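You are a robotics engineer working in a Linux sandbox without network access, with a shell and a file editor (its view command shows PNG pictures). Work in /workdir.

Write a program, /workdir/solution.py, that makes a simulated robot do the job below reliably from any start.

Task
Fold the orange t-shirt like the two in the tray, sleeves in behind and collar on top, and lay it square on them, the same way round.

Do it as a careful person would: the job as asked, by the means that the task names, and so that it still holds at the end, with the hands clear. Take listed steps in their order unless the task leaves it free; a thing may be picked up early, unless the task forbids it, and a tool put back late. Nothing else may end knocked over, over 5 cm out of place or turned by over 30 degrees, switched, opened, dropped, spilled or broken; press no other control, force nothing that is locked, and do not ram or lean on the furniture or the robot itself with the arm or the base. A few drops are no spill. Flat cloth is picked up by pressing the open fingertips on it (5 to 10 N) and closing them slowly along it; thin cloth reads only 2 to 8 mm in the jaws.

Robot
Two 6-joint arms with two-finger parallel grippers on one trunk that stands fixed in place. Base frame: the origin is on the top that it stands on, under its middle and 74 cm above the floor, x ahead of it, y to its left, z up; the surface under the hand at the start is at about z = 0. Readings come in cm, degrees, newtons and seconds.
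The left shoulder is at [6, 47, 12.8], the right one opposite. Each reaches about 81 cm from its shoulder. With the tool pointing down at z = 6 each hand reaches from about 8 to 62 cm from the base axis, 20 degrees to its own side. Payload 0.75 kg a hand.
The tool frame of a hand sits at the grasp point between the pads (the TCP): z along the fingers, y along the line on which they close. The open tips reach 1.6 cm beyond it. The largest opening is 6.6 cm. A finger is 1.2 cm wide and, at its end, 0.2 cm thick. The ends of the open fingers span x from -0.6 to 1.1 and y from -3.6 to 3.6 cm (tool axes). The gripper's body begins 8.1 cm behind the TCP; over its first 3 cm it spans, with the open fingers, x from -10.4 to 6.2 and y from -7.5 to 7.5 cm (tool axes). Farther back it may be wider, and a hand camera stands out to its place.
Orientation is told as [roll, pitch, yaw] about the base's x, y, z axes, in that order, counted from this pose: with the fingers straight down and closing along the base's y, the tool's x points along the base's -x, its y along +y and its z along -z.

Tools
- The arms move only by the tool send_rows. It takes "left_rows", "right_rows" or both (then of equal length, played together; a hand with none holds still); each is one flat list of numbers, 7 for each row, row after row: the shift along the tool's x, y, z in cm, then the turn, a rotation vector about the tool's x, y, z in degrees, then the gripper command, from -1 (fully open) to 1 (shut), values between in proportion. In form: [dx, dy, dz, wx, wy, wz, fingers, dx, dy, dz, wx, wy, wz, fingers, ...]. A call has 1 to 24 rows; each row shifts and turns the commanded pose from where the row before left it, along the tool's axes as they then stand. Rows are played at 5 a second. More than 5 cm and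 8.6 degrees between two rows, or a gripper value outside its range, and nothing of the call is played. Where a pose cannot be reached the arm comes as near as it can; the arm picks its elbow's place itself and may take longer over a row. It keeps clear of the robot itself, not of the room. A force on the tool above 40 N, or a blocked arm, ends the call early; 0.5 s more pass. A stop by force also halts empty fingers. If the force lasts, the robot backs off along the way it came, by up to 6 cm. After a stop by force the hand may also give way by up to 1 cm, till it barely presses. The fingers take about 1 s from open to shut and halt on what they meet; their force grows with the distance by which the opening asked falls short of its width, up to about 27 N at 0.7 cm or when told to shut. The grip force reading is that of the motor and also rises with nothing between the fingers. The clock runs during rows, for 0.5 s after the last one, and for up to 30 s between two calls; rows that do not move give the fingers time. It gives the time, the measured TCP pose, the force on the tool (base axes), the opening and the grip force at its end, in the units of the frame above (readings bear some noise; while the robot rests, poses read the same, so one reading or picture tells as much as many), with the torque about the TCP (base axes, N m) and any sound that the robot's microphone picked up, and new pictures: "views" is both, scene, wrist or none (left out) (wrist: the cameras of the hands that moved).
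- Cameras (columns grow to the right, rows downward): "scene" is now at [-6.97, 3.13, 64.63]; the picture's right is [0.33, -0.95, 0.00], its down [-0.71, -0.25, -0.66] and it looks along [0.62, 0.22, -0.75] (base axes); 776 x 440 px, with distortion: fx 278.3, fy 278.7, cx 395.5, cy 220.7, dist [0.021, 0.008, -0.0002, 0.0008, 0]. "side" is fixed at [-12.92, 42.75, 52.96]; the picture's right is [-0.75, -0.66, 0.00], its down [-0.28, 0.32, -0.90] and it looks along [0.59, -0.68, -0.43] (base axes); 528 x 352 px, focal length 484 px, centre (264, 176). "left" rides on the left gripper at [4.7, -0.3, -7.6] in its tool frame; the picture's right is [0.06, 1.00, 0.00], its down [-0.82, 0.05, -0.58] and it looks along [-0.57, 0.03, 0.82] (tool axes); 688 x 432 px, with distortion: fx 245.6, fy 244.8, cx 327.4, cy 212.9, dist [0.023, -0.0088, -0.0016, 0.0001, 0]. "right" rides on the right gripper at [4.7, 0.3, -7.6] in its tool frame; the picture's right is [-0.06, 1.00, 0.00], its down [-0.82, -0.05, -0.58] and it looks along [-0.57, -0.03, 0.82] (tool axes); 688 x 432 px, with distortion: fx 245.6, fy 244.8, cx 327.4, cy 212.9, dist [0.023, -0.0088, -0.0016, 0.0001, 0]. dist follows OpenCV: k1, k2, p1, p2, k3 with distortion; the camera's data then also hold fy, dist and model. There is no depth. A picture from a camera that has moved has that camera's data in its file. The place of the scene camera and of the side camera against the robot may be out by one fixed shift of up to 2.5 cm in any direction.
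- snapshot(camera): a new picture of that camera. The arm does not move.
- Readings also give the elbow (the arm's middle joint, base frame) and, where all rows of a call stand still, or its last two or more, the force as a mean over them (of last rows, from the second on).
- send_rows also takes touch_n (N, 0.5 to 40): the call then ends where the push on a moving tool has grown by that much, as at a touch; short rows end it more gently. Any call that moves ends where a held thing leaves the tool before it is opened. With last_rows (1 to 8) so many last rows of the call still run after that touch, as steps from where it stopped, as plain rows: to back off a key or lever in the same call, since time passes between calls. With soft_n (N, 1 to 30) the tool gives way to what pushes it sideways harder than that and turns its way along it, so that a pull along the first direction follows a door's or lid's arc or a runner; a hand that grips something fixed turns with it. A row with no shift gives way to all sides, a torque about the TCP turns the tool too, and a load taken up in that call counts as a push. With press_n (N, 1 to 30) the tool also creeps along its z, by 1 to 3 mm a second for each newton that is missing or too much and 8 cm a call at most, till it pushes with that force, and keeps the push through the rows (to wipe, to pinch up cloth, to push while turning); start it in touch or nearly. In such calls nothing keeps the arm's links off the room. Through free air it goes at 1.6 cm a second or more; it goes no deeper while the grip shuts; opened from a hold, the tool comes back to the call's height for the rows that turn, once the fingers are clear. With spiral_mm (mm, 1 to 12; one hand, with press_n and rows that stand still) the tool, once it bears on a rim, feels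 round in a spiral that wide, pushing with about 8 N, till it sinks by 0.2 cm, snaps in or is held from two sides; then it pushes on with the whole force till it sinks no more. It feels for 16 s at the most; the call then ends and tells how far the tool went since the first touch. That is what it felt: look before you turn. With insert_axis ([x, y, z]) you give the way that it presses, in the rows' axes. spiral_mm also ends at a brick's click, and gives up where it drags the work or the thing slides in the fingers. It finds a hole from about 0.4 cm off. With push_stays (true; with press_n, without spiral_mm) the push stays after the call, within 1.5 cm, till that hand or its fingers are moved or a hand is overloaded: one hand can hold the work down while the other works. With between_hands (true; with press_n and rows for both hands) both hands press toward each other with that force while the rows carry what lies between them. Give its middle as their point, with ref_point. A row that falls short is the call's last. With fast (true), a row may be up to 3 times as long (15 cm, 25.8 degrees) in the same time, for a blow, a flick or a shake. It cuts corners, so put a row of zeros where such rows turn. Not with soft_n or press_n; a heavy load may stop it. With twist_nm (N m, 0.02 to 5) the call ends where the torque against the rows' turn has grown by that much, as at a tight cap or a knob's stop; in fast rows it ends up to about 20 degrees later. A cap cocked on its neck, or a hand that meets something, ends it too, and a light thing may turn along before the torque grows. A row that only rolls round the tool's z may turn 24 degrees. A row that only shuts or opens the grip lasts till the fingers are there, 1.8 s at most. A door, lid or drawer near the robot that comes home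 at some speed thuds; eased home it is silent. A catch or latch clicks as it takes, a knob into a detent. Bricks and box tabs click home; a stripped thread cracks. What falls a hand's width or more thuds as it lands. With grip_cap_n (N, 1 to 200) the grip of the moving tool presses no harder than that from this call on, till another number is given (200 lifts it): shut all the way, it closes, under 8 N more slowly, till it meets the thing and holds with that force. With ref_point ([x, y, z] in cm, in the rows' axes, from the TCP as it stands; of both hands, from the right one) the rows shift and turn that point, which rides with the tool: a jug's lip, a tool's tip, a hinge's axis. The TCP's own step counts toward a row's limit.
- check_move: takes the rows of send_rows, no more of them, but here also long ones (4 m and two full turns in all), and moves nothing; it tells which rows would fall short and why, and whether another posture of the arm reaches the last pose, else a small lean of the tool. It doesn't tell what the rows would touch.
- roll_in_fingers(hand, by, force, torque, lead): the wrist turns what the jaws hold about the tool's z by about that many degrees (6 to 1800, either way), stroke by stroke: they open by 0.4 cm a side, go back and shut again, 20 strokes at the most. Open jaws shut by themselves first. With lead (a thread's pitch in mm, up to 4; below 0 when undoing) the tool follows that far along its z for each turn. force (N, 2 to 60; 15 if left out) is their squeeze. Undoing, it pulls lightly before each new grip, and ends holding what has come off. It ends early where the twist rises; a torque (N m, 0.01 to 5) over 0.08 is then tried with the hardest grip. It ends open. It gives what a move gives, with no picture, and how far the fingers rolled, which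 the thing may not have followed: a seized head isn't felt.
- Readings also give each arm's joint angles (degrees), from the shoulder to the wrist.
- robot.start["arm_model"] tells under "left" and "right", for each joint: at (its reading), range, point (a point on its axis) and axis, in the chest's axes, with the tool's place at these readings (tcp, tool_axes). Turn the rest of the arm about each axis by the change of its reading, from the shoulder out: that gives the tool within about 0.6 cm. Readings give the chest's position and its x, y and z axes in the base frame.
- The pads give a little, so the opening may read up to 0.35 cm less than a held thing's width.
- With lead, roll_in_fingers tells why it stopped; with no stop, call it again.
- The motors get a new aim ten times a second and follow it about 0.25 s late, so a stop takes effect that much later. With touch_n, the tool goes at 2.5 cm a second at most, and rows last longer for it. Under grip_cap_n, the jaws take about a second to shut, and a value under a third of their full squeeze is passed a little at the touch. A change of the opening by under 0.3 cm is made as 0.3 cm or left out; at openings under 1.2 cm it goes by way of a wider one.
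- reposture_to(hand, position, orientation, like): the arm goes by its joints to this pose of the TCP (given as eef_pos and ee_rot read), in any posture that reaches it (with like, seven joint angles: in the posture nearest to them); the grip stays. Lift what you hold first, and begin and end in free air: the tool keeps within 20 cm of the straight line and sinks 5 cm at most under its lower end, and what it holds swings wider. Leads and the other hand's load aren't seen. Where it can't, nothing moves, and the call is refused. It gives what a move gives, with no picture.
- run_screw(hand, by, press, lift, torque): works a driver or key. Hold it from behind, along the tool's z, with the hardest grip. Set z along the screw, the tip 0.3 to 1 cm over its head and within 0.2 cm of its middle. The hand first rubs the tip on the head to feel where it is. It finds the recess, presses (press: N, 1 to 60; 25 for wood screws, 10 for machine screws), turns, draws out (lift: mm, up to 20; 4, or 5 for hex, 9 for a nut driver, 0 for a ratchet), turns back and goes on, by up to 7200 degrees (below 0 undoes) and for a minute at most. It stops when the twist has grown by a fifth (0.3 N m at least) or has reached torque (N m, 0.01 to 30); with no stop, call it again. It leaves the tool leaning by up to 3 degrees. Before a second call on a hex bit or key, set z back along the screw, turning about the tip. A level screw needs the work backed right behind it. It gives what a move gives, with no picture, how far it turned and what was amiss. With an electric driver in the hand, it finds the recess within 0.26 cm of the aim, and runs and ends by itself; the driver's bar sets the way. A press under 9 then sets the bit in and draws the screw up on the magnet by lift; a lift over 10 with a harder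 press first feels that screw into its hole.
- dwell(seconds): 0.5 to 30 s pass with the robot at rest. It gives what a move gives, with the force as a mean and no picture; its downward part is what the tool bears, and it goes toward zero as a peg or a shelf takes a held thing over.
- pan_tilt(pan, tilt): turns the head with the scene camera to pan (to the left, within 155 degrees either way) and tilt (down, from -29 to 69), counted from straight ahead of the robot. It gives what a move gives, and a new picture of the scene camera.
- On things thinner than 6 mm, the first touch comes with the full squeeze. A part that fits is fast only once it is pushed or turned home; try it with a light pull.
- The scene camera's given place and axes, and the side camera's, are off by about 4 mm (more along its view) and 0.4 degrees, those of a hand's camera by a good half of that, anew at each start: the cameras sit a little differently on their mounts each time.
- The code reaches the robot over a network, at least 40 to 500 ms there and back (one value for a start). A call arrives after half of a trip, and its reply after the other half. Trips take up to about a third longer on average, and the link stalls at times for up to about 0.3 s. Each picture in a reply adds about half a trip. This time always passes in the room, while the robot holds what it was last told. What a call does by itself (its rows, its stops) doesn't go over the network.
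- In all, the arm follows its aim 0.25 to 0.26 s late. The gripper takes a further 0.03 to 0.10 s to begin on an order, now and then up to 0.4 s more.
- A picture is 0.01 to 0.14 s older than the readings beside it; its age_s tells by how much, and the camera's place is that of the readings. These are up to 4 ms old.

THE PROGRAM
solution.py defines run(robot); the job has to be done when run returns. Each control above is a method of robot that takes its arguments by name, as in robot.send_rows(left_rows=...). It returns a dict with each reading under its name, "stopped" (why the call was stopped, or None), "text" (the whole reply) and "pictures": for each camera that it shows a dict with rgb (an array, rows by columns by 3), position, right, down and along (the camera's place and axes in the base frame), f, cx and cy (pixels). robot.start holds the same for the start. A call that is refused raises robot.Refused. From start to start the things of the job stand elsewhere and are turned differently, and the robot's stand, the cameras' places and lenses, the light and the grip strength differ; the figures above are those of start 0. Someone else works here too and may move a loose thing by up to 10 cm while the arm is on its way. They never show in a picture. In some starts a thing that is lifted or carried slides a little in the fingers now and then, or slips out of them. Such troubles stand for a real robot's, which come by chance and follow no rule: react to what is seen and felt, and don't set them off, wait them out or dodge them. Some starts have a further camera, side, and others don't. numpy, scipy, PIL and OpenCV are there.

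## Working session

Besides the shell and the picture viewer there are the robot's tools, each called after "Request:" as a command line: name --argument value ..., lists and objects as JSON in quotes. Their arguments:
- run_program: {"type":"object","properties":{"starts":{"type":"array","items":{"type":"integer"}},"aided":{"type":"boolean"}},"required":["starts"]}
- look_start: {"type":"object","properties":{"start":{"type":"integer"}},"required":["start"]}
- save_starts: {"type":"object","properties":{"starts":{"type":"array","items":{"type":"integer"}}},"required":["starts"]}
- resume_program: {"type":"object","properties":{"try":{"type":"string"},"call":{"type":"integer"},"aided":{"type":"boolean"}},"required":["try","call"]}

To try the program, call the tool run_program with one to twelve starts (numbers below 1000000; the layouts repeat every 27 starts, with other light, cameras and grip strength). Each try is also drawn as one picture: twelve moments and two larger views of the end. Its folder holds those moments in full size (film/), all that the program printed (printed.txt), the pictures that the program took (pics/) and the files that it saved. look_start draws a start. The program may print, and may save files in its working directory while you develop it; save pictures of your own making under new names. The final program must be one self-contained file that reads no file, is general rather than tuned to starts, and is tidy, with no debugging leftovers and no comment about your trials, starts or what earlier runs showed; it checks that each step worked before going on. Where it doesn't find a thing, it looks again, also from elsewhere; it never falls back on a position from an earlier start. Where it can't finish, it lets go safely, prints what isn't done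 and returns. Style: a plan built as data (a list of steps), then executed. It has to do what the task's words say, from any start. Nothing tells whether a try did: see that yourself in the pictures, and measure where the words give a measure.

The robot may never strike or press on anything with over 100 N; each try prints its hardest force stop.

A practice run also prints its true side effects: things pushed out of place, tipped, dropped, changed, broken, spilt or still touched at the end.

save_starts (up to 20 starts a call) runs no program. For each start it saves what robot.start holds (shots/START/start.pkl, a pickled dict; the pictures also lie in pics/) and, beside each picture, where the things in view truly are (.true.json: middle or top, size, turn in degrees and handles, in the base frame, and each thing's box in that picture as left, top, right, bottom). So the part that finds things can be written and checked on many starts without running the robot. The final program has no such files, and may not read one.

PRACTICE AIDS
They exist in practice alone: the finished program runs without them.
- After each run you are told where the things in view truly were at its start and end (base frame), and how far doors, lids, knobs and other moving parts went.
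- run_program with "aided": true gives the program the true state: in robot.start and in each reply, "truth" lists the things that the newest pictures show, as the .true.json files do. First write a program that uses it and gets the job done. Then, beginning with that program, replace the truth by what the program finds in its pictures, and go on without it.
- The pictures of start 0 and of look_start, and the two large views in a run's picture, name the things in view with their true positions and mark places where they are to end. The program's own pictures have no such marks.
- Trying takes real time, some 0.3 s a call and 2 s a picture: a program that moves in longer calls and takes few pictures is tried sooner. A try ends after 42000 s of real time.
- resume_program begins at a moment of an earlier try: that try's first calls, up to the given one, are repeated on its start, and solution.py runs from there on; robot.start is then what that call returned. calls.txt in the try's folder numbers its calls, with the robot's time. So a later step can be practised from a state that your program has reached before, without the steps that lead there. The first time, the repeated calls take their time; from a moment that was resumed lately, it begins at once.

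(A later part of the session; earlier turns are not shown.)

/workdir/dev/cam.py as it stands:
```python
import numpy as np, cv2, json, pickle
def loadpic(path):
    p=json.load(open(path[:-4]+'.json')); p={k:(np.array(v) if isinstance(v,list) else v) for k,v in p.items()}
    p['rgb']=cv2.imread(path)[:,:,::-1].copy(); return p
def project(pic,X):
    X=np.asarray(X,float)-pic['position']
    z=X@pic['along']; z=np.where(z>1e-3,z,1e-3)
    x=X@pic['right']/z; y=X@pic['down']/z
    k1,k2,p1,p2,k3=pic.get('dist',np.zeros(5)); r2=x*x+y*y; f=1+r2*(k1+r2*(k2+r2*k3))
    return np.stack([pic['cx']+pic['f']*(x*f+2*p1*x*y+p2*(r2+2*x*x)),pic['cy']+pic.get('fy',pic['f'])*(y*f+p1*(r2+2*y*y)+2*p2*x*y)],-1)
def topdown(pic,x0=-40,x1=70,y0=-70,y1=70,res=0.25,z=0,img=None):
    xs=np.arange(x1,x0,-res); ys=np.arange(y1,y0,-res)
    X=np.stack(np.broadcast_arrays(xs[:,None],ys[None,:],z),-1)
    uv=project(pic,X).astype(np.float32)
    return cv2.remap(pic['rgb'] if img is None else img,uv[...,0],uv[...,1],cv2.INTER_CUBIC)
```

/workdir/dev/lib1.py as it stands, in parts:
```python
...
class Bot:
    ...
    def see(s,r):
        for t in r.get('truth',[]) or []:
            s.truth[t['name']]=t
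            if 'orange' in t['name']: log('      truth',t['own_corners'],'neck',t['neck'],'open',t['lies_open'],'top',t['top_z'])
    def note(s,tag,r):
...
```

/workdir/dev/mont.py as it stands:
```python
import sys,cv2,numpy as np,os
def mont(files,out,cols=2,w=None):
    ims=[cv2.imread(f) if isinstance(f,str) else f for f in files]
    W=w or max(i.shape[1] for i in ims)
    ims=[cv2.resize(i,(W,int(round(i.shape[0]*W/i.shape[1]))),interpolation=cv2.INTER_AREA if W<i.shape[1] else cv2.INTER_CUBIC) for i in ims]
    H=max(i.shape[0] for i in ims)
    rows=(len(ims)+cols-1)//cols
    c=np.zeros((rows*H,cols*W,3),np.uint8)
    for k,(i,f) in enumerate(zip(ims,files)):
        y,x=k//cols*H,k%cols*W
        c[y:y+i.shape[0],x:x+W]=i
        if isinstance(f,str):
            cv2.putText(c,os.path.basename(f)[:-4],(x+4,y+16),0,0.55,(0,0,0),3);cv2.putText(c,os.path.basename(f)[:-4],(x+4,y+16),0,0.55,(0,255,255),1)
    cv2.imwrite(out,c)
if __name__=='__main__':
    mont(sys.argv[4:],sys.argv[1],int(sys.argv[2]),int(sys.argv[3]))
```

Request:
run_program --starts '[1,4,6,12,16,19,21,22]' --aided true

```text
start 1: the program ran to its end; ended at 46 s after 20 calls; force stops 0; side effects: none; picture: runs/009_start1/film.png
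truly, at the start (base frame, cm): orange t-shirt middle [26.5, -2.3, 3.4], its own corners (two of the hem, then the upper outer ends) [[27.7, 2.6, 0.1], [28.3, -4.1, 0.1], [30.4, -10.9, 0.1], [21.9, 4.2, 0.1]], the middle of its top edge [28.0, -5.2, 6.2], 18% lying open; folded green t-shirt middle [33.9, 35.4, 3.5], turned 93.0 degrees; folded blue t-shirt middle [32.7, 34.4, 1.4], turned 90.0 degrees; ironing tray middle [34.6, 35.0, 0.7], turned 92.0 degrees
truly, at the end (base frame, cm): orange t-shirt middle [22.5, -6.2, 0.6], its own corners (two of the hem, then the upper outer ends) [[15.2, 19.5, 1.2], [34.3, -3.5, 1.7], [15.7, -29.9, 1.4], [40.0, 5.8, 0.3]], the middle of its top edge [31.7, -18.5, 0.2], 61% lying open; folded green t-shirt middle [33.9, 35.4, 3.5], turned 93.0 degrees; folded blue t-shirt middle [32.7, 34.4, 1.4], turned 90.0 degrees; ironing tray middle [34.6, 35.0, 0.7], turned 92.0 degrees

start 4: the program ran to its end; ended at 53 s after 20 calls; force stops 0; side effects: none; picture: runs/009_start4/film.png
truly, at the start (base frame, cm): orange t-shirt middle [32.2, 1.9, 3.4], its own corners (two of the hem, then the upper outer ends) [[34.0, 6.6, 0.1], [33.9, -0.1, 0.1], [35.1, -7.1, 0.1], [28.4, 8.9, 0.1]], the middle of its top edge [33.4, -1.2, 6.2], 18% lying open; folded green t-shirt middle [33.0, 36.9, 3.5], turned 100.0 degrees; folded blue t-shirt middle [31.9, 35.8, 1.4], turned 98.0 degrees; ironing tray middle [33.7, 36.6, 0.7], turned 99.0 degrees
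truly, at the end (base frame, cm): orange t-shirt middle [21.8, -17.1, 1.4], its own corners (two of the hem, then the upper outer ends) [[13.7, -12.7, 1.7], [20.2, 1.4, 0.8], [40.1, -20.5, 0.2], [20.6, -16.6, 0.1]], the middle of its top edge [24.6, -30.1, 0.7], 47% lying open; folded green t-shirt middle [33.0, 36.9, 3.5], turned 100.0 degrees; folded blue t-shirt middle [31.9, 35.8, 1.4], turned 98.0 degrees; ironing tray middle [33.7, 36.6, 0.7], turned 99.0 degrees

start 6: the program ran to its end; ended at 56 s after 20 calls; force stops 0; side effects: none; picture: runs/009_start6/film.png
truly, at the start (base frame, cm): orange t-shirt middle [27.5, 0.1, 3.4], its own corners (two of the hem, then the upper outer ends) [[29.6, 4.7, 0.1], [29.1, -1.9, 0.1], [29.9, -9.0, 0.1], [24.2, 7.3, 0.1]], the middle of its top edge [28.6, -3.0, 6.2], 18% lying open; folded green t-shirt middle [36.2, 35.8, 3.5], turned 83.0 degrees; folded blue t-shirt middle [35.2, 36.0, 1.4], turned 81.0 degrees; ironing tray middle [36.8, 35.3, 0.7], turned 82.0 degrees
truly, at the end (base frame, cm): orange t-shirt middle [23.8, -5.0, 0.6], its own corners (two of the hem, then the upper outer ends) [[15.9, 20.2, 1.1], [33.6, -0.5, 0.9], [15.3, -30.3, 1.4], [41.7, 6.9, 0.3]], the middle of its top edge [33.7, -17.6, 0.2], 62% lying open; folded green t-shirt middle [36.2, 35.8, 3.5], turned 83.0 degrees; folded blue t-shirt middle [35.2, 36.0, 1.4], turned 81.0 degrees; ironing tray middle [36.8, 35.3, 0.7], turned 82.0 degrees

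start 12: the program ran to its end; ended at 54 s after 20 calls; force stops 0; side effects: none; picture: runs/009_start12/film.png
truly, at the start (base frame, cm): orange t-shirt middle [37.8, -5.2, 3.4], its own corners (two of the hem, then the upper outer ends) [[41.3, -1.5, 0.1], [38.7, -7.7, 0.1], [37.2, -14.6, 0.1], [36.9, 2.7, 0.1]], the middle of its top edge [37.9, -8.5, 6.2], 18% lying open; folded green t-shirt middle [30.9, 37.5, 3.5], turned 89.0 degrees; folded blue t-shirt middle [29.9, 37.6, 1.4], turned 87.0 degrees; ironing tray middle [31.6, 37.0, 0.7], turned 88.0 degrees
truly, at the end (base frame, cm): orange t-shirt middle [25.2, -5.5, 0.7], its own corners (two of the hem, then the upper outer ends) [[16.0, 20.0, 1.2], [35.3, -1.2, 1.5], [15.8, -29.7, 1.7], [43.3, 4.9, 0.6]], the middle of its top edge [33.9, -18.9, 0.2], 62% lying open; folded green t-shirt middle [30.9, 37.5, 3.5], turned 89.0 degrees; folded blue t-shirt middle [29.9, 37.6, 1.4], turned 87.0 degrees; ironing tray middle [31.6, 37.0, 0.7], turned 88.0 degrees

start 16: the program ran to its end; ended at 47 s after 20 calls; force stops 0; side effects: none; picture: runs/009_start16/film.png
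truly, at the start (base frame, cm): orange t-shirt middle [29.7, 3.9, 3.4], its own corners (two of the hem, then the upper outer ends) [[32.6, 8.0, 0.1], [30.9, 1.6, 0.1], [30.4, -5.5, 0.1], [27.7, 11.6, 0.1]], the middle of its top edge [30.2, 0.6, 6.2], 18% lying open; folded green t-shirt middle [35.4, 38.5, 3.5], turned 95.0 degrees; folded blue t-shirt middle [34.5, 38.0, 1.4], turned 92.0 degrees; ironing tray middle [36.2, 38.1, 0.7], turned 93.0 degrees
truly, at the end (base frame, cm): orange t-shirt middle [21.7, -4.1, 0.7], its own corners (two of the hem, then the upper outer ends) [[15.4, 20.2, 0.6], [34.0, -1.3, 0.9], [15.2, -29.6, 0.8], [35.9, 10.8, 0.4]], the middle of its top edge [31.9, -14.7, 0.2], 57% lying open; folded green t-shirt middle [35.4, 38.5, 3.5], turned 95.0 degrees; folded blue t-shirt middle [34.5, 38.0, 1.4], turned 92.0 degrees; ironing tray middle [36.2, 38.1, 0.7], turned 93.0 degrees

start 19: the program ran to its end; ended at 57 s after 20 calls; force stops 0; side effects: none; picture: runs/009_start19/film.png
truly, at the start (base frame, cm): orange t-shirt middle [32.4, -3.8, 3.4], its own corners (two of the hem, then the upper outer ends) [[33.3, 1.2, 0.1], [34.5, -5.4, 0.1], [37.0, -12.0, 0.1], [27.3, 2.3, 0.1]], the middle of its top edge [34.2, -6.6, 6.2], 18% lying open; folded green t-shirt middle [37.4, 36.4, 3.5], turned 89.0 degrees; folded blue t-shirt middle [36.3, 36.7, 1.4], turned 86.0 degrees; ironing tray middle [38.0, 35.9, 0.7], turned 88.0 degrees
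truly, at the end (base frame, cm): orange t-shirt middle [23.3, -4.4, 0.6], its own corners (two of the hem, then the upper outer ends) [[16.6, 21.1, 0.5], [35.3, -2.2, 0.6], [15.6, -29.7, 2.8], [40.4, 7.6, 0.1]], the middle of its top edge [32.9, -16.9, 0.2], 62% lying open; folded green t-shirt middle [37.4, 36.4, 3.5], turned 89.0 degrees; folded blue t-shirt middle [36.3, 36.7, 1.4], turned 86.0 degrees; ironing tray middle [38.0, 35.9, 0.7], turned 88.0 degrees

start 21: the program ran to its end; ended at 55 s after 20 calls; force stops 0; side effects: none; picture: runs/009_start21/film.png
truly, at the start (base frame, cm): orange t-shirt middle [31.9, -0.5, 3.4], its own corners (two of the hem, then the upper outer ends) [[34.6, 3.7, 0.1], [33.1, -2.8, 0.1], [32.9, -9.9, 0.1], [29.6, 7.1, 0.1]], the middle of its top edge [32.5, -3.7, 6.2], 18% lying open; folded green t-shirt middle [32.2, 32.8, 3.5], turned 81.0 degrees; folded blue t-shirt middle [31.3, 33.1, 1.4], turned 78.0 degrees; ironing tray middle [32.8, 32.2, 0.7], turned 79.0 degrees
truly, at the end (base frame, cm): orange t-shirt middle [21.9, -9.2, 0.9], its own corners (two of the hem, then the upper outer ends) [[13.1, 13.3, 1.2], [11.9, 5.2, 0.2], [15.7, -25.7, 0.5], [17.7, -18.7, 0.1]], the middle of its top edge [31.5, -27.3, 0.9], 47% lying open; folded green t-shirt middle [32.2, 32.8, 3.5], turned 81.0 degrees; folded blue t-shirt middle [31.3, 33.1, 1.4], turned 78.0 degrees; ironing tray middle [32.8, 32.2, 0.7], turned 79.0 degrees

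start 22: the program ran to its end; ended at 48 s after 20 calls; force stops 0; side effects: none; picture: runs/009_start22/film.png
truly, at the start (base frame, cm): orange t-shirt middle [30.0, -5.0, 3.4], its own corners (two of the hem, then the upper outer ends) [[33.8, -1.7, 0.1], [30.7, -7.6, 0.1], [28.5, -14.3, 0.1], [29.9, 2.9, 0.1]], the middle of its top edge [29.7, -8.3, 6.2], 18% lying open; folded green t-shirt middle [37.9, 32.7, 3.5], turned 100.0 degrees; folded blue t-shirt middle [36.8, 31.7, 1.4], turned 97.0 degrees; ironing tray middle [38.7, 32.4, 0.7], turned 99.0 degrees
truly, at the end (base frame, cm): orange t-shirt middle [17.8, -7.3, 1.0], its own corners (two of the hem, then the upper outer ends) [[15.5, 20.6, 0.6], [32.3, -3.7, 0.9], [14.7, -26.7, 0.1], [15.3, -7.4, 0.1]], the middle of its top edge [16.7, -22.3, 2.4], 46% lying open; folded green t-shirt middle [37.9, 32.7, 3.5], turned 100.0 degrees; folded blue t-shirt middle [36.8, 31.7, 1.4], turned 97.0 degrees; ironing tray middle [38.7, 32.4, 0.7], turned 99.0 degrees
```

```bash
cd /workdir; for d in runs/008_* runs/009_*; do echo $d $(grep -E '^T[01]' $d/log.txt | cut -c4-14); done; cut -c1-150 runs/008_start0/log.txt | grep -v '^    [lr]'; cd runs/008_start0/pics; ls *.png; python3 /workdir/dev/mont.py /workdir/tmp/a.png 2 900 $(ls *_scene.png | tail -2) $(ls *_right.png | tail -2)
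```

```text
runs/008_start0 1798985793. 1798986006.
runs/009_start1 1798986039. 1798986543.
runs/009_start12 1798986039. 1798986614.
runs/009_start16 1798986059. 1798986619.
runs/009_start19 1798986039. 1798986674.
runs/009_start21 1798986038. 1798986697.
runs/009_start22 1798986037. 1798986585.
runs/009_start4 1798986037. 1798986647.
runs/009_start6 1798986058. 1798986677.
      truth [[30.2, 18.0, 1.5], [37.1, -4.6, 0.4], [14.3, -24.2, 0.8], [12.9, 14.4, 0.1]] neck [7.9, -10.5, 0.2] open 0.63 top 4.0
T0 1798985793.137299
1 [above] t=27.6 wall=3  
      truth [[30.2, 18.0, 1.5], [37.1, -4.6, 0.4], [14.3, -24.2, 0.8], [12.9, 14.4, 0.1]] neck [7.9, -10.5, 0.2] open 0.63 top 4.0
2 [down] t=28.9 wall=12  
      truth [[30.2, 18.0, 0.7], [37.1, -4.6, 0.3], [14.3, -24.2, 0.8], [12.9, 14.4, 0.1]] neck [7.9, -10.5, 0.2] open 0.63 top 4.0
3 [shut] t=36.0 wall=96  
      truth [[30.1, 16.1, 0.4], [37.1, -4.0, 0.1], [14.2, -24.3, 0.8], [12.9, 14.4, 0.1]] neck [7.9, -10.5, 0.2] open 0.61 top 3.9
4 [lift] t=39.3 wall=127  
      truth [[32.8, 6.8, 45.8], [34.3, -14.3, 43.7], [38.8, -17.4, 10.2], [37.5, 3.5, 11.5]] neck [29.0, -6.0, 2.9] open 0.17 top 46.5
5 [head] t=40.9 wall=138  
      truth [[32.8, 6.8, 45.8], [34.3, -14.3, 43.7], [36.2, -19.6, 9.9], [34.8, 4.2, 11.1]] neck [28.1, -5.3, 2.9] open 0.18 top 46.5
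6 [lay] t=46.5 wall=182  
      truth [[9.5, 7.0, 2.7], [10.7, -15.6, 1.9], [41.9, -18.4, 1.7], [42.0, 3.1, 1.5]] neck [29.8, -7.9, 0.2] open 0.59 top 3.8
7 [open] t=48.4 wall=195  
      truth [[9.8, 7.1, 2.6], [10.5, -16.7, 2.1], [42.0, -18.5, 1.6], [42.1, 3.2, 1.4]] neck [29.8, -7.9, 0.2] open 0.61 top 3.8
8 [away] t=51.2 wall=205  
      truth [[9.8, 7.2, 2.6], [8.7, -16.9, 2.0], [42.0, -18.5, 1.6], [42.1, 3.2, 1.4]] neck [29.8, -7.9, 0.2] open 0.61 top 3.8
9 [head] t=52.9 wall=207  
      truth [[9.8, 7.2, 2.6], [8.7, -16.9, 2.0], [42.0, -18.5, 1.6], [42.1, 3.2, 1.4]] neck [29.8, -7.9, 0.2] open 0.61 top 3.8
10 [look] t=55.4 wall=210  
      truth [[9.8, 7.2, 2.6], [8.7, -16.9, 2.0], [42.0, -18.5, 1.6], [42.1, 3.2, 1.4]] neck [29.8, -7.9, 0.2] open 0.61 top 3.8
11 [look] t=57.5 wall=212  
      truth [[9.8, 7.2, 2.6], [8.7, -16.9, 2.0], [42.0, -18.5, 1.6], [42.1, 3.2, 1.4]] neck [29.8, -7.9, 0.2] open 0.61 top 3.8
12 [away] t=59.7 wall=213  
      truth [[9.8, 7.2, 2.6], [8.7, -16.9, 2.0], [42.0, -18.5, 1.6], [42.1, 3.2, 1.4]] neck [29.8, -7.9, 0.2] open 0.61 top 3.8
T1 1798986006.3115947
014_scene.png
020_scene.png
025_scene.png
026_right.png
027_right.png
```

View /workdir/tmp/a.png

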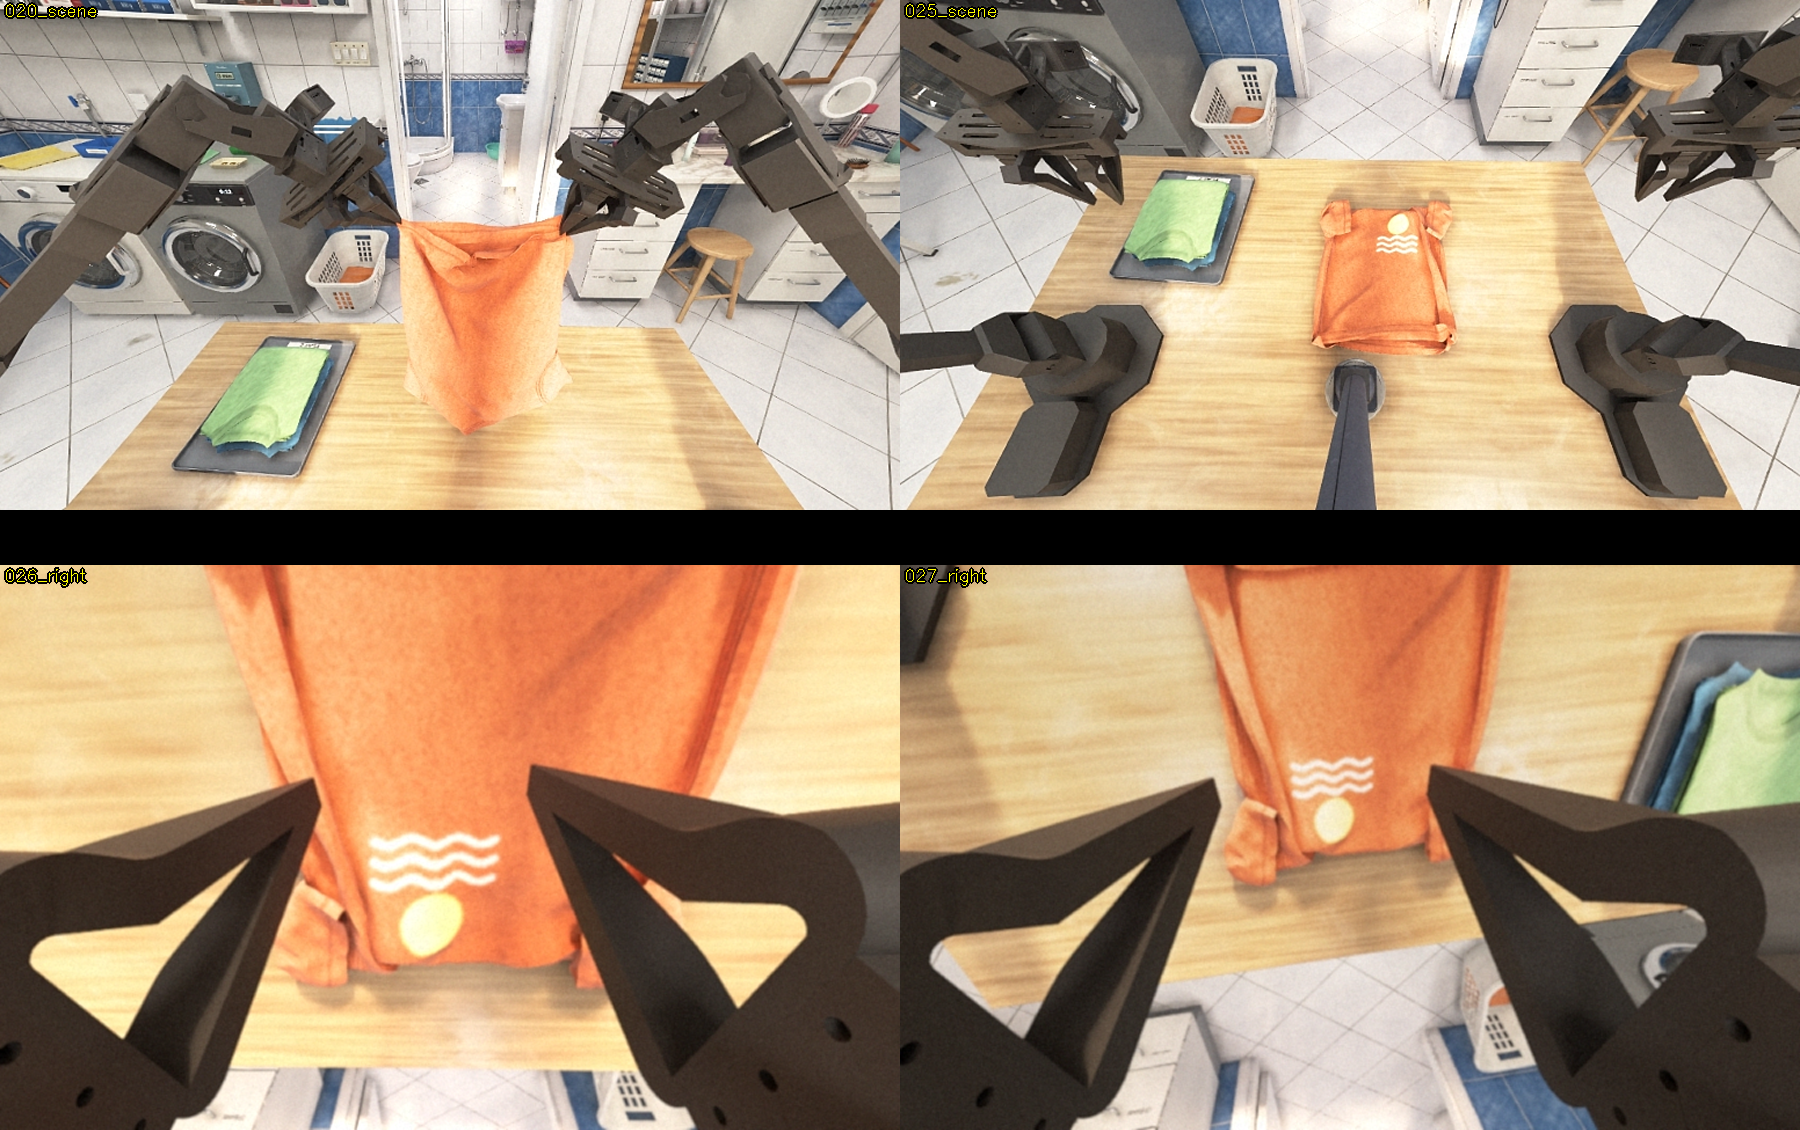

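```bash
cd /workdir; cut -c1-150 runs/009_start6/log.txt | grep -v '^    [lr]' | paste - - | cut -c1-200 | head -5; for s in 1 4 6 12 16 19 21 22; do echo == $s; grep -A3 -E '\[(hang|shut|lift)\]' runs/009_start$s/log.txt | grep -v '^--' | sed -E 's/cmd.*w / w /; s/\] \[[-0-9., ]*\]  w/] w/; s/ +/ /g' | paste - - - - | cut -c1-260 | tail -4; done | head -30; ls runs/009_start6/pics/*scene.png
python3 - <<'EOF'
import sys,glob; sys.path.insert(0,'dev')
from cam import *; from mont import mont
ims=[]
for s in [1,4,6,12,16,19,21,22]:
    f=sorted(glob.glob(f'runs/009_start{s}/pics/*_scene.png'))[-1]
    im=topdown(loadpic(f),0,55,-38,32,res=0.15)[:,:,::-1].copy(); cv2.putText(im,str(s),(5,25),0,0.7,(0,0,255),2); ims.append(im)
mont(ims,'tmp/a.png',4)
mont(sorted(glob.glob(f'runs/009_start6/pics/*_scene.png'))[2:8],'tmp/b.png',3,620)
EOF
```

```text
      truth [[29.6, 4.7, 0.1], [29.1, -1.9, 0.1], [29.9, -9.0, 0.1], [24.2, 7.3, 0.1]] neck [28.6, -3.0, 6.2] open 0.18 top 11.3	T0 1798986058.7221034
1 [head] t=1.2 wall=2  	      truth [[29.6, 4.7, 0.1], [29.1, -1.9, 0.1], [29.9, -9.0, 0.1], [24.2, 7.3, 0.1]] neck [28.6, -3.0, 6.2] open 0.18 top 11.3
2 [above] t=3.9 wall=12  	      truth [[29.8, 4.8, 0.1], [29.8, -2.2, 0.1], [29.8, -9.1, 0.1], [24.1, 7.4, 0.1]] neck [28.6, -3.0, 2.9] open 0.19 top 8.3
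3 [shut] t=5.8 wall=42  	      truth [[29.8, 5.1, 0.1], [29.8, -2.0, 0.1], [29.7, -9.1, 0.1], [24.1, 7.5, 0.1]] neck [28.7, -2.0, 2.8] open 0.19 top 8.2
4 [hang] t=8.7 wall=88  	      truth [[33.2, 3.7, 23.8], [31.4, 0.8, 25.7], [31.1, -0.5, 33.2], [24.2, 0.3, 23.3]] neck [29.2, 0.6, 43.6] open 0.13 top 47.7
== 1
8 [shut] t=18.3 wall=252 	 l [29.36, -4.17, 1.84] w 0.26	 r [26.83, -24.29, 7.34] w 0.7	 truth [[29.0, -4.3, 0.3], [27.2, -6.9, 0.1], [30.7, -15.9, 0.1], [15.0, -10.9, 0.1]] neck [30.0, -27.2, 2.7] open 0.26 top 10.3
10 [hang] t=23.2 wall=305 	 l [27.0, 1.35, 53.08] w 0.26	 r [21.94, -34.17, 29.65] w 4.96	 truth [[27.5, 0.2, 52.8], [27.8, 7.9, 24.9], [29.6, -6.7, 3.9], [19.2, 3.1, 20.9]] neck [21.3, 1.3, 11.1] open 0.11 top 54.1
14 [shut] t=32.9 wall=383 	 l [26.94, 21.57, 33.72] w 0.26	 r [32.11, -5.42, 1.78] w 0.33	 truth [[26.6, 21.5, 32.0], [28.7, 25.6, 3.0], [31.6, -5.3, 0.1], [25.0, 21.8, 0.2]] neck [21.7, 2.2, 0.2] open 0.28 top 33.4
15 [lift] t=35.9 wall=413 	 l [35.42, 19.06, 40.44] w 0.26	 r [35.97, -28.3, 39.67] w 0.33	 truth [[35.7, 18.6, 38.9], [37.7, -2.7, 18.3], [35.8, -28.6, 37.5], [35.7, 5.6, 10.7]] neck [33.3, -18.2, 18.7] open 0.18 top 40.5
== 4
8 [shut] t=18.9 wall=273 	 l [30.01, -4.91, 1.78] w 0.31	 r [26.98, -23.93, 7.6] w 0.63	 truth [[30.3, -4.9, 0.8], [27.0, -5.2, 0.2], [28.9, -14.7, 0.1], [17.2, -11.3, 0.1]] neck [28.9, -25.7, 3.4] open 0.25 top 10.7
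10 [hang] t=23.8 wall=332 	 l [27.18, 1.16, 52.25] w 0.27	 r [22.01, -34.11, 29.61] w 4.96	 truth [[28.2, 0.6, 52.0], [21.4, 8.9, 25.2], [33.4, 1.1, 3.2], [23.0, 8.4, 22.5]] neck [23.7, -3.9, 9.8] open 0.12 top 52.1
14 [shut] t=37.8 wall=497 	 l [27.21, 21.57, 34.33] w 0.27	 r [27.19, 4.23, 2.28] w 0.29	 truth [[27.4, 21.8, 33.2], [24.0, 26.1, 3.3], [26.9, 3.3, 0.1], [23.3, 20.4, 1.0]] neck [25.3, -0.4, 3.1] open 0.18 top 33.6
15 [lift] t=41.2 wall=535 	 l [35.01, 18.13, 40.02] w 0.29	 r [35.9, -27.59, 39.43] w 0.32	 truth [[35.5, 18.1, 39.0], [42.2, 3.8, 18.4], [38.0, -22.9, 14.9], [30.4, -9.4, 26.7]] neck [33.8, -26.3, 32.0] open 0.26 top 39.2
== 6
8 [shut] t=23.8 wall=327 	 l [31.47, -4.16, 2.27] w 0.35	 r [26.68, -23.92, 8.49] w 0.62	 truth [[31.0, -4.7, 0.3], [30.2, -5.8, 0.1], [29.6, -16.4, 0.1], [19.4, -8.9, 0.1]] neck [27.7, -25.8, 5.7] open 0.27 top 10.4
10 [hang] t=28.7 wall=382 	 l [27.34, 1.37, 52.43] w 0.34	 r [22.02, -34.16, 29.79] w 4.97	 truth [[27.3, -0.9, 51.4], [32.9, 3.7, 25.9], [33.9, -5.8, 3.5], [20.3, 0.8, 21.0]] neck [17.6, -4.2, 11.4] open 0.12 top 52.2
14 [shut] t=42.7 wall=531 	 l [27.09, 21.71, 34.32] w 0.34	 r [33.06, -3.72, 1.83] w 0.34	 truth [[27.0, 21.4, 32.5], [29.8, 25.3, 5.8], [32.9, -4.4, 0.8], [22.5, 23.5, 1.8]] neck [21.6, 0.0, 0.8] open 0.24 top 34.2
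15 [lift] t=45.8 wall=561 	 l [35.67, 19.08, 40.27] w 0.34	 r [36.25, -28.49, 39.48] w 0.34	 truth [[35.7, 18.4, 38.5], [36.7, 0.3, 18.3], [36.0, -28.8, 38.5], [33.9, 7.6, 10.0]] neck [33.0, -16.8, 16.9] open 0.21 top 40.1
== 12
8 [shut] t=23.9 wall=289 	 l [26.52, -0.69, 1.91] w 0.3	 r [26.99, -23.74, 19.8] w 0.61	 truth [[26.0, -0.7, 0.7], [24.3, -7.9, 0.2], [30.3, -23.3, 3.2], [20.5, -19.9, 0.1]] neck [29.7, -25.9, 14.9] open 0.24 top 21.0
10 [hang] t=29.0 wall=344 	 l [27.15, 1.16, 52.44] w 0.3	 r [21.98, -33.97, 29.5] w 4.96	 truth [[27.3, -0.2, 51.3], [33.7, 3.5, 26.2], [37.8, -2.4, 5.3], [20.1, 0.6, 19.6]] neck [26.7, -0.1, 10.2] open 0.11 top 53.0
14 [shut] t=39.0 wall=437 	 l [27.15, 21.59, 32.33] w 0.3	 r [37.2, -4.81, 1.85] w 0.34	 truth [[26.9, 21.8, 31.2], [31.6, 25.7, 4.6], [37.0, -5.0, 0.8], [24.0, 14.8, 0.1]] neck [26.5, -0.7, 0.2] open 0.29 top 33.2
15 [lift] t=42.2 wall=476 	 l [35.48, 18.05, 40.32] w 0.3	 r [36.52, -27.49, 39.09] w 0.34	 truth [[35.4, 17.9, 39.0], [40.4, 0.3, 18.9], [36.3, -27.7, 38.0], [37.1, 5.4, 8.0]] neck [33.3, -17.7, 16.7] open 0.19 top 41.2
== 16
8 [shut] t=18.6 wall=255 	 l [28.26, -6.05, 2.2] w 0.44	 r [26.99, -23.66, 9.22] w 0.71	 truth [[27.9, -6.2, 0.1], [26.4, -6.4, 0.1], [27.1, -16.2, 0.1], [17.3, -8.9, 0.1]] neck [28.1, -25.0, 5.5] open 0.23 top 11.0
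10 [hang] t=23.5 wall=321 	 l [27.23, 1.14, 52.43] w 0.41	 r [22.09, -34.07, 29.45] w 4.93	 truth [[27.9, -0.5, 51.3], [24.3, 5.0, 25.7], [33.0, 1.0, 5.6], [18.2, -3.0, 26.6]] neck [22.5, -7.1, 15.5] open 0.11 top 52.7
14 [shut] t=33.8 wall=425 	 l [27.09, 21.61, 31.92] w 0.41	 r [31.99, -2.93, 1.97] w 0.34	 truth [[26.7, 22.3, 29.8], [28.4, 26.8, 2.6], [31.4, -3.5, 0.1], [22.4, 20.9, 3.0]] neck [21.2, 1.6, 0.4] open 0.19 top 31.8
15 [lift] t=36.8 wall=466 	 l [35.54, 17.95, 40.24] w 0.41	 r [36.21, -27.86, 39.37] w 0.34	 truth [[35.6, 18.2, 37.9], [36.4, -1.4, 17.4], [35.6, -28.0, 37.5], [35.8, 9.3, 14.9]] neck [33.1, -14.7, 18.5] open 0.2 top 40.0
== 19
8 [shut] t=23.7 wall=334 	 l [27.43, -6.23, 2.1] w 0.42	 r [26.87, -23.7, 8.39] w 0.75	 truth [[27.0, -5.9, 0.3], [28.2, -7.7, 0.1], [31.7, -18.4, 0.1], [17.5, -9.8, 0.1]] neck [28.5, -25.7, 6.0] open 0.24 top 11.9
10 [hang] t=28.6 wall=395 	 l [27.09, 0.93, 52.23] w 0.36	 r [22.02, -34.35, 29.64] w 4.97	 truth [[27.4, -0.8, 50.6], [23.0, 5.0, 23.7], [30.7, -4.1, 2.4], [22.8, 3.5, 21.2]] neck [20.4, -1.7, 10.5] open 0.1 top 51.9
14 [shut] t=42.7 wall=541 	 l [27.37, 21.62, 34.99] w 0.36	 r [30.03, -1.96, 1.73] w 0.26	 truth [[26.9, 21.9, 33.2], [25.0, 27.4, 5.2], [29.8, -2.1, 1.7], [23.6, 25.7, 2.9]] neck [21.5, 3.0, 0.2] open 0.22 top 34.5
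15 [lift] t=46.1 wall=578 	 l [35.52, 19.44, 40.4] w 0.34	 r [36.03, -29.36, 40.1] w 0.26	 truth [[35.4, 19.3, 38.4], [36.5, -1.8, 18.3], [35.7, -29.4, 40.0], [35.0, 7.2, 10.8]] neck [34.1, -16.9, 18.4] open 0.18 top 40.8
runs/009_start6/pics/000_scene.png
runs/009_start6/pics/001_scene.png
runs/009_start6/pics/004_scene.png
runs/009_start6/pics/005_scene.png
runs/009_start6/pics/011_scene.png
runs/009_start6/pics/012_scene.png
runs/009_start6/pics/018_scene.png
runs/009_start6/pics/023_scene.png
```

View /workdir/tmp/a.png

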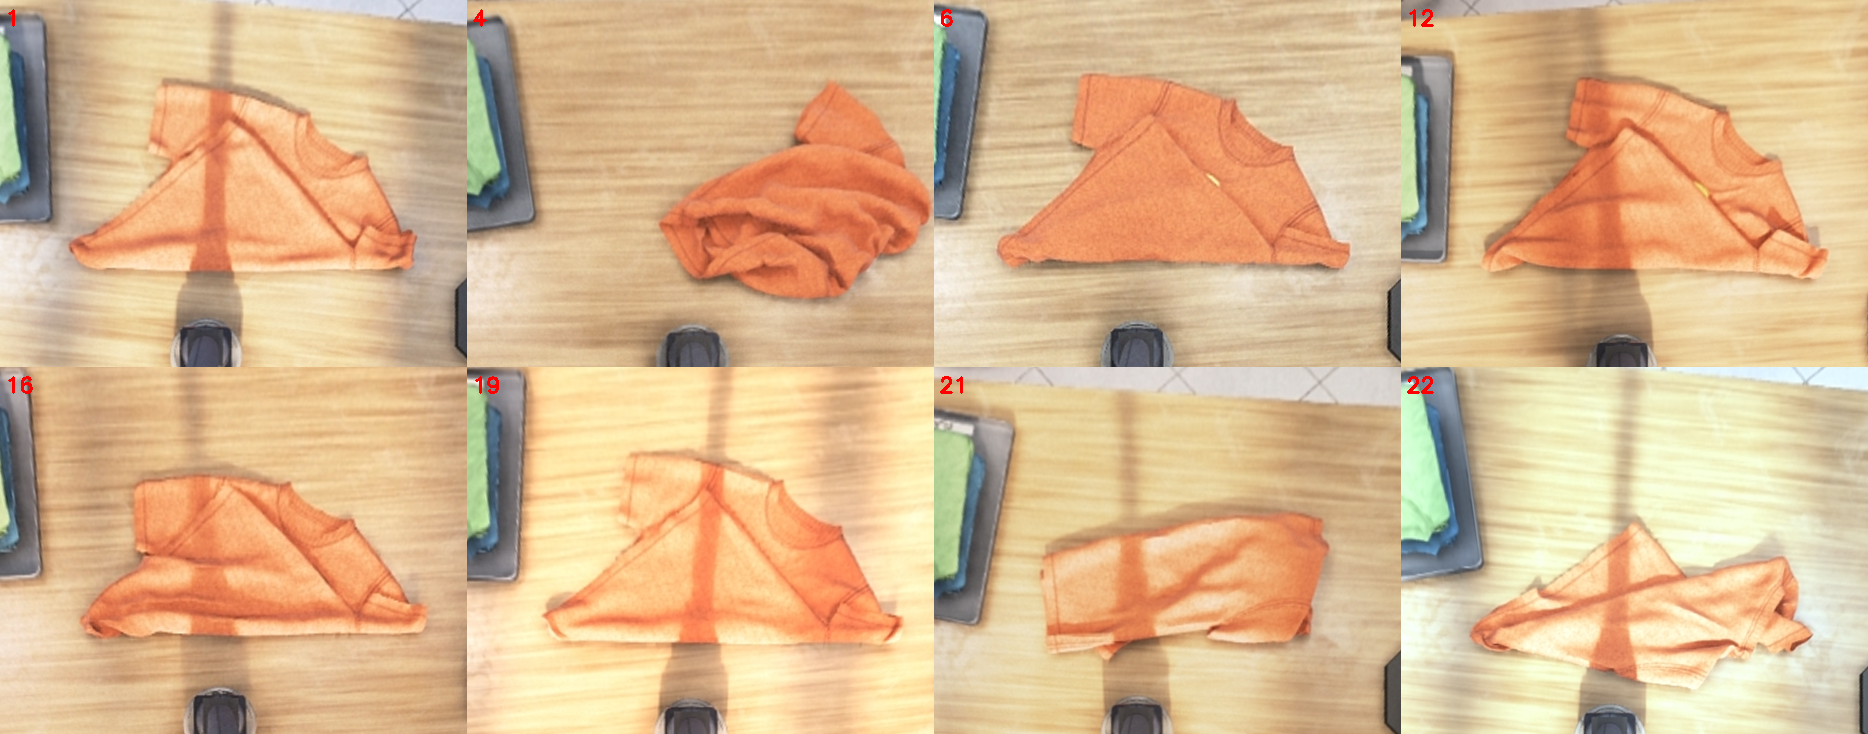

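View /workdir/tmp/b.png

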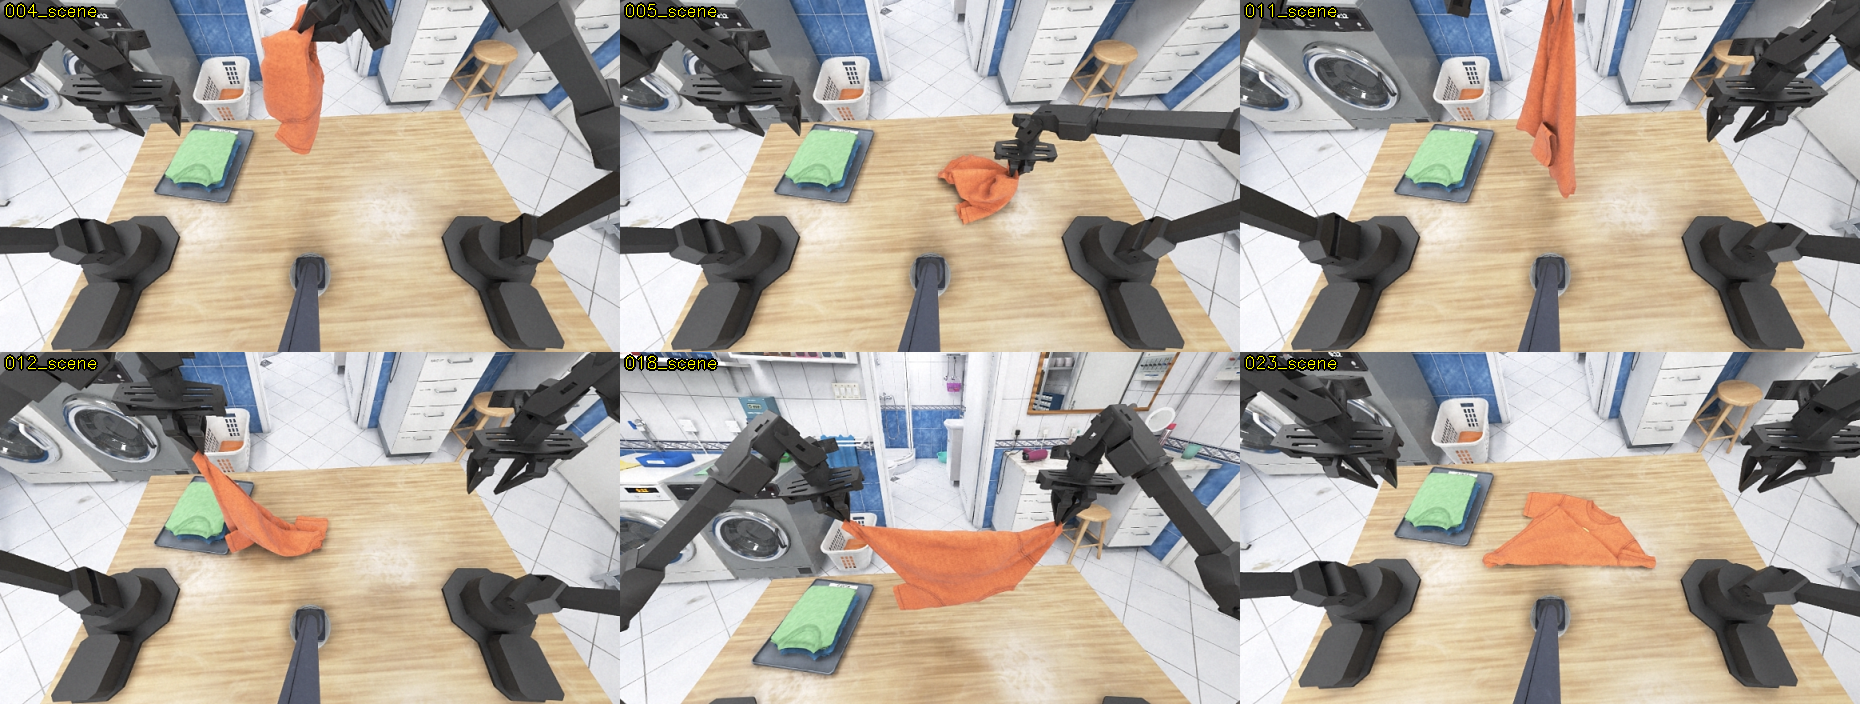

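```bash
cd /workdir; python3 - <<'EOF'
import sys,glob; sys.path.insert(0,'dev')
from cam import *; from mont import mont
s=6
f=sorted(glob.glob(f'runs/009_start{s}/pics/*_scene.png'))[-1]
rec=pickle.load(open(f'runs/009_start{s}/rec.pkl','rb'))
t={x['name']:x for x in rec[-1][2]['truth']}
print(t['orange t-shirt'])
im=topdown(loadpic(f),10,50,-35,25,res=0.04,z=0.3)[:,:,::-1].copy()
px=lambda q:(int((25-q[1])/0.04),int((50-q[0])/0.04))
for x in range(10,51,5): cv2.line(im,px((x,25)),px((x,24)),(0,0,0),1); cv2.putText(im,str(x),px((x,24)),0,0.5,(0,0,0),1)
for y in range(-35,26,5): cv2.line(im,px((10,y)),px((11,y)),(0,0,0),1); cv2.putText(im,str(y),px((11,y)),0,0.5,(0,0,0),1)
o=t['orange t-shirt']
for q in o['own_corners']+[o['neck']]: cv2.drawMarker(im,px(q),(255,0,0),0,14,2)
cv2.imwrite('tmp/a.png',im)
EOF
```

```text
{'name': 'orange t-shirt', 'centre': [23.8, -5.0, 0.6], 'corners': [[41.6, 7.9, 0.2], [14.5, 19.5, 0.9], [13.3, -29.6, 0.8], [31.5, -22.8, 0.2]], 'top_z': 2.5, 'own_corners': [[15.9, 20.2, 1.1], [33.6, -0.5, 0.9], [15.3, -30.3, 1.4], [41.7, 6.9, 0.3]], 'lies_open': 0.62, 'neck': [33.7, -17.6, 0.2]}
```

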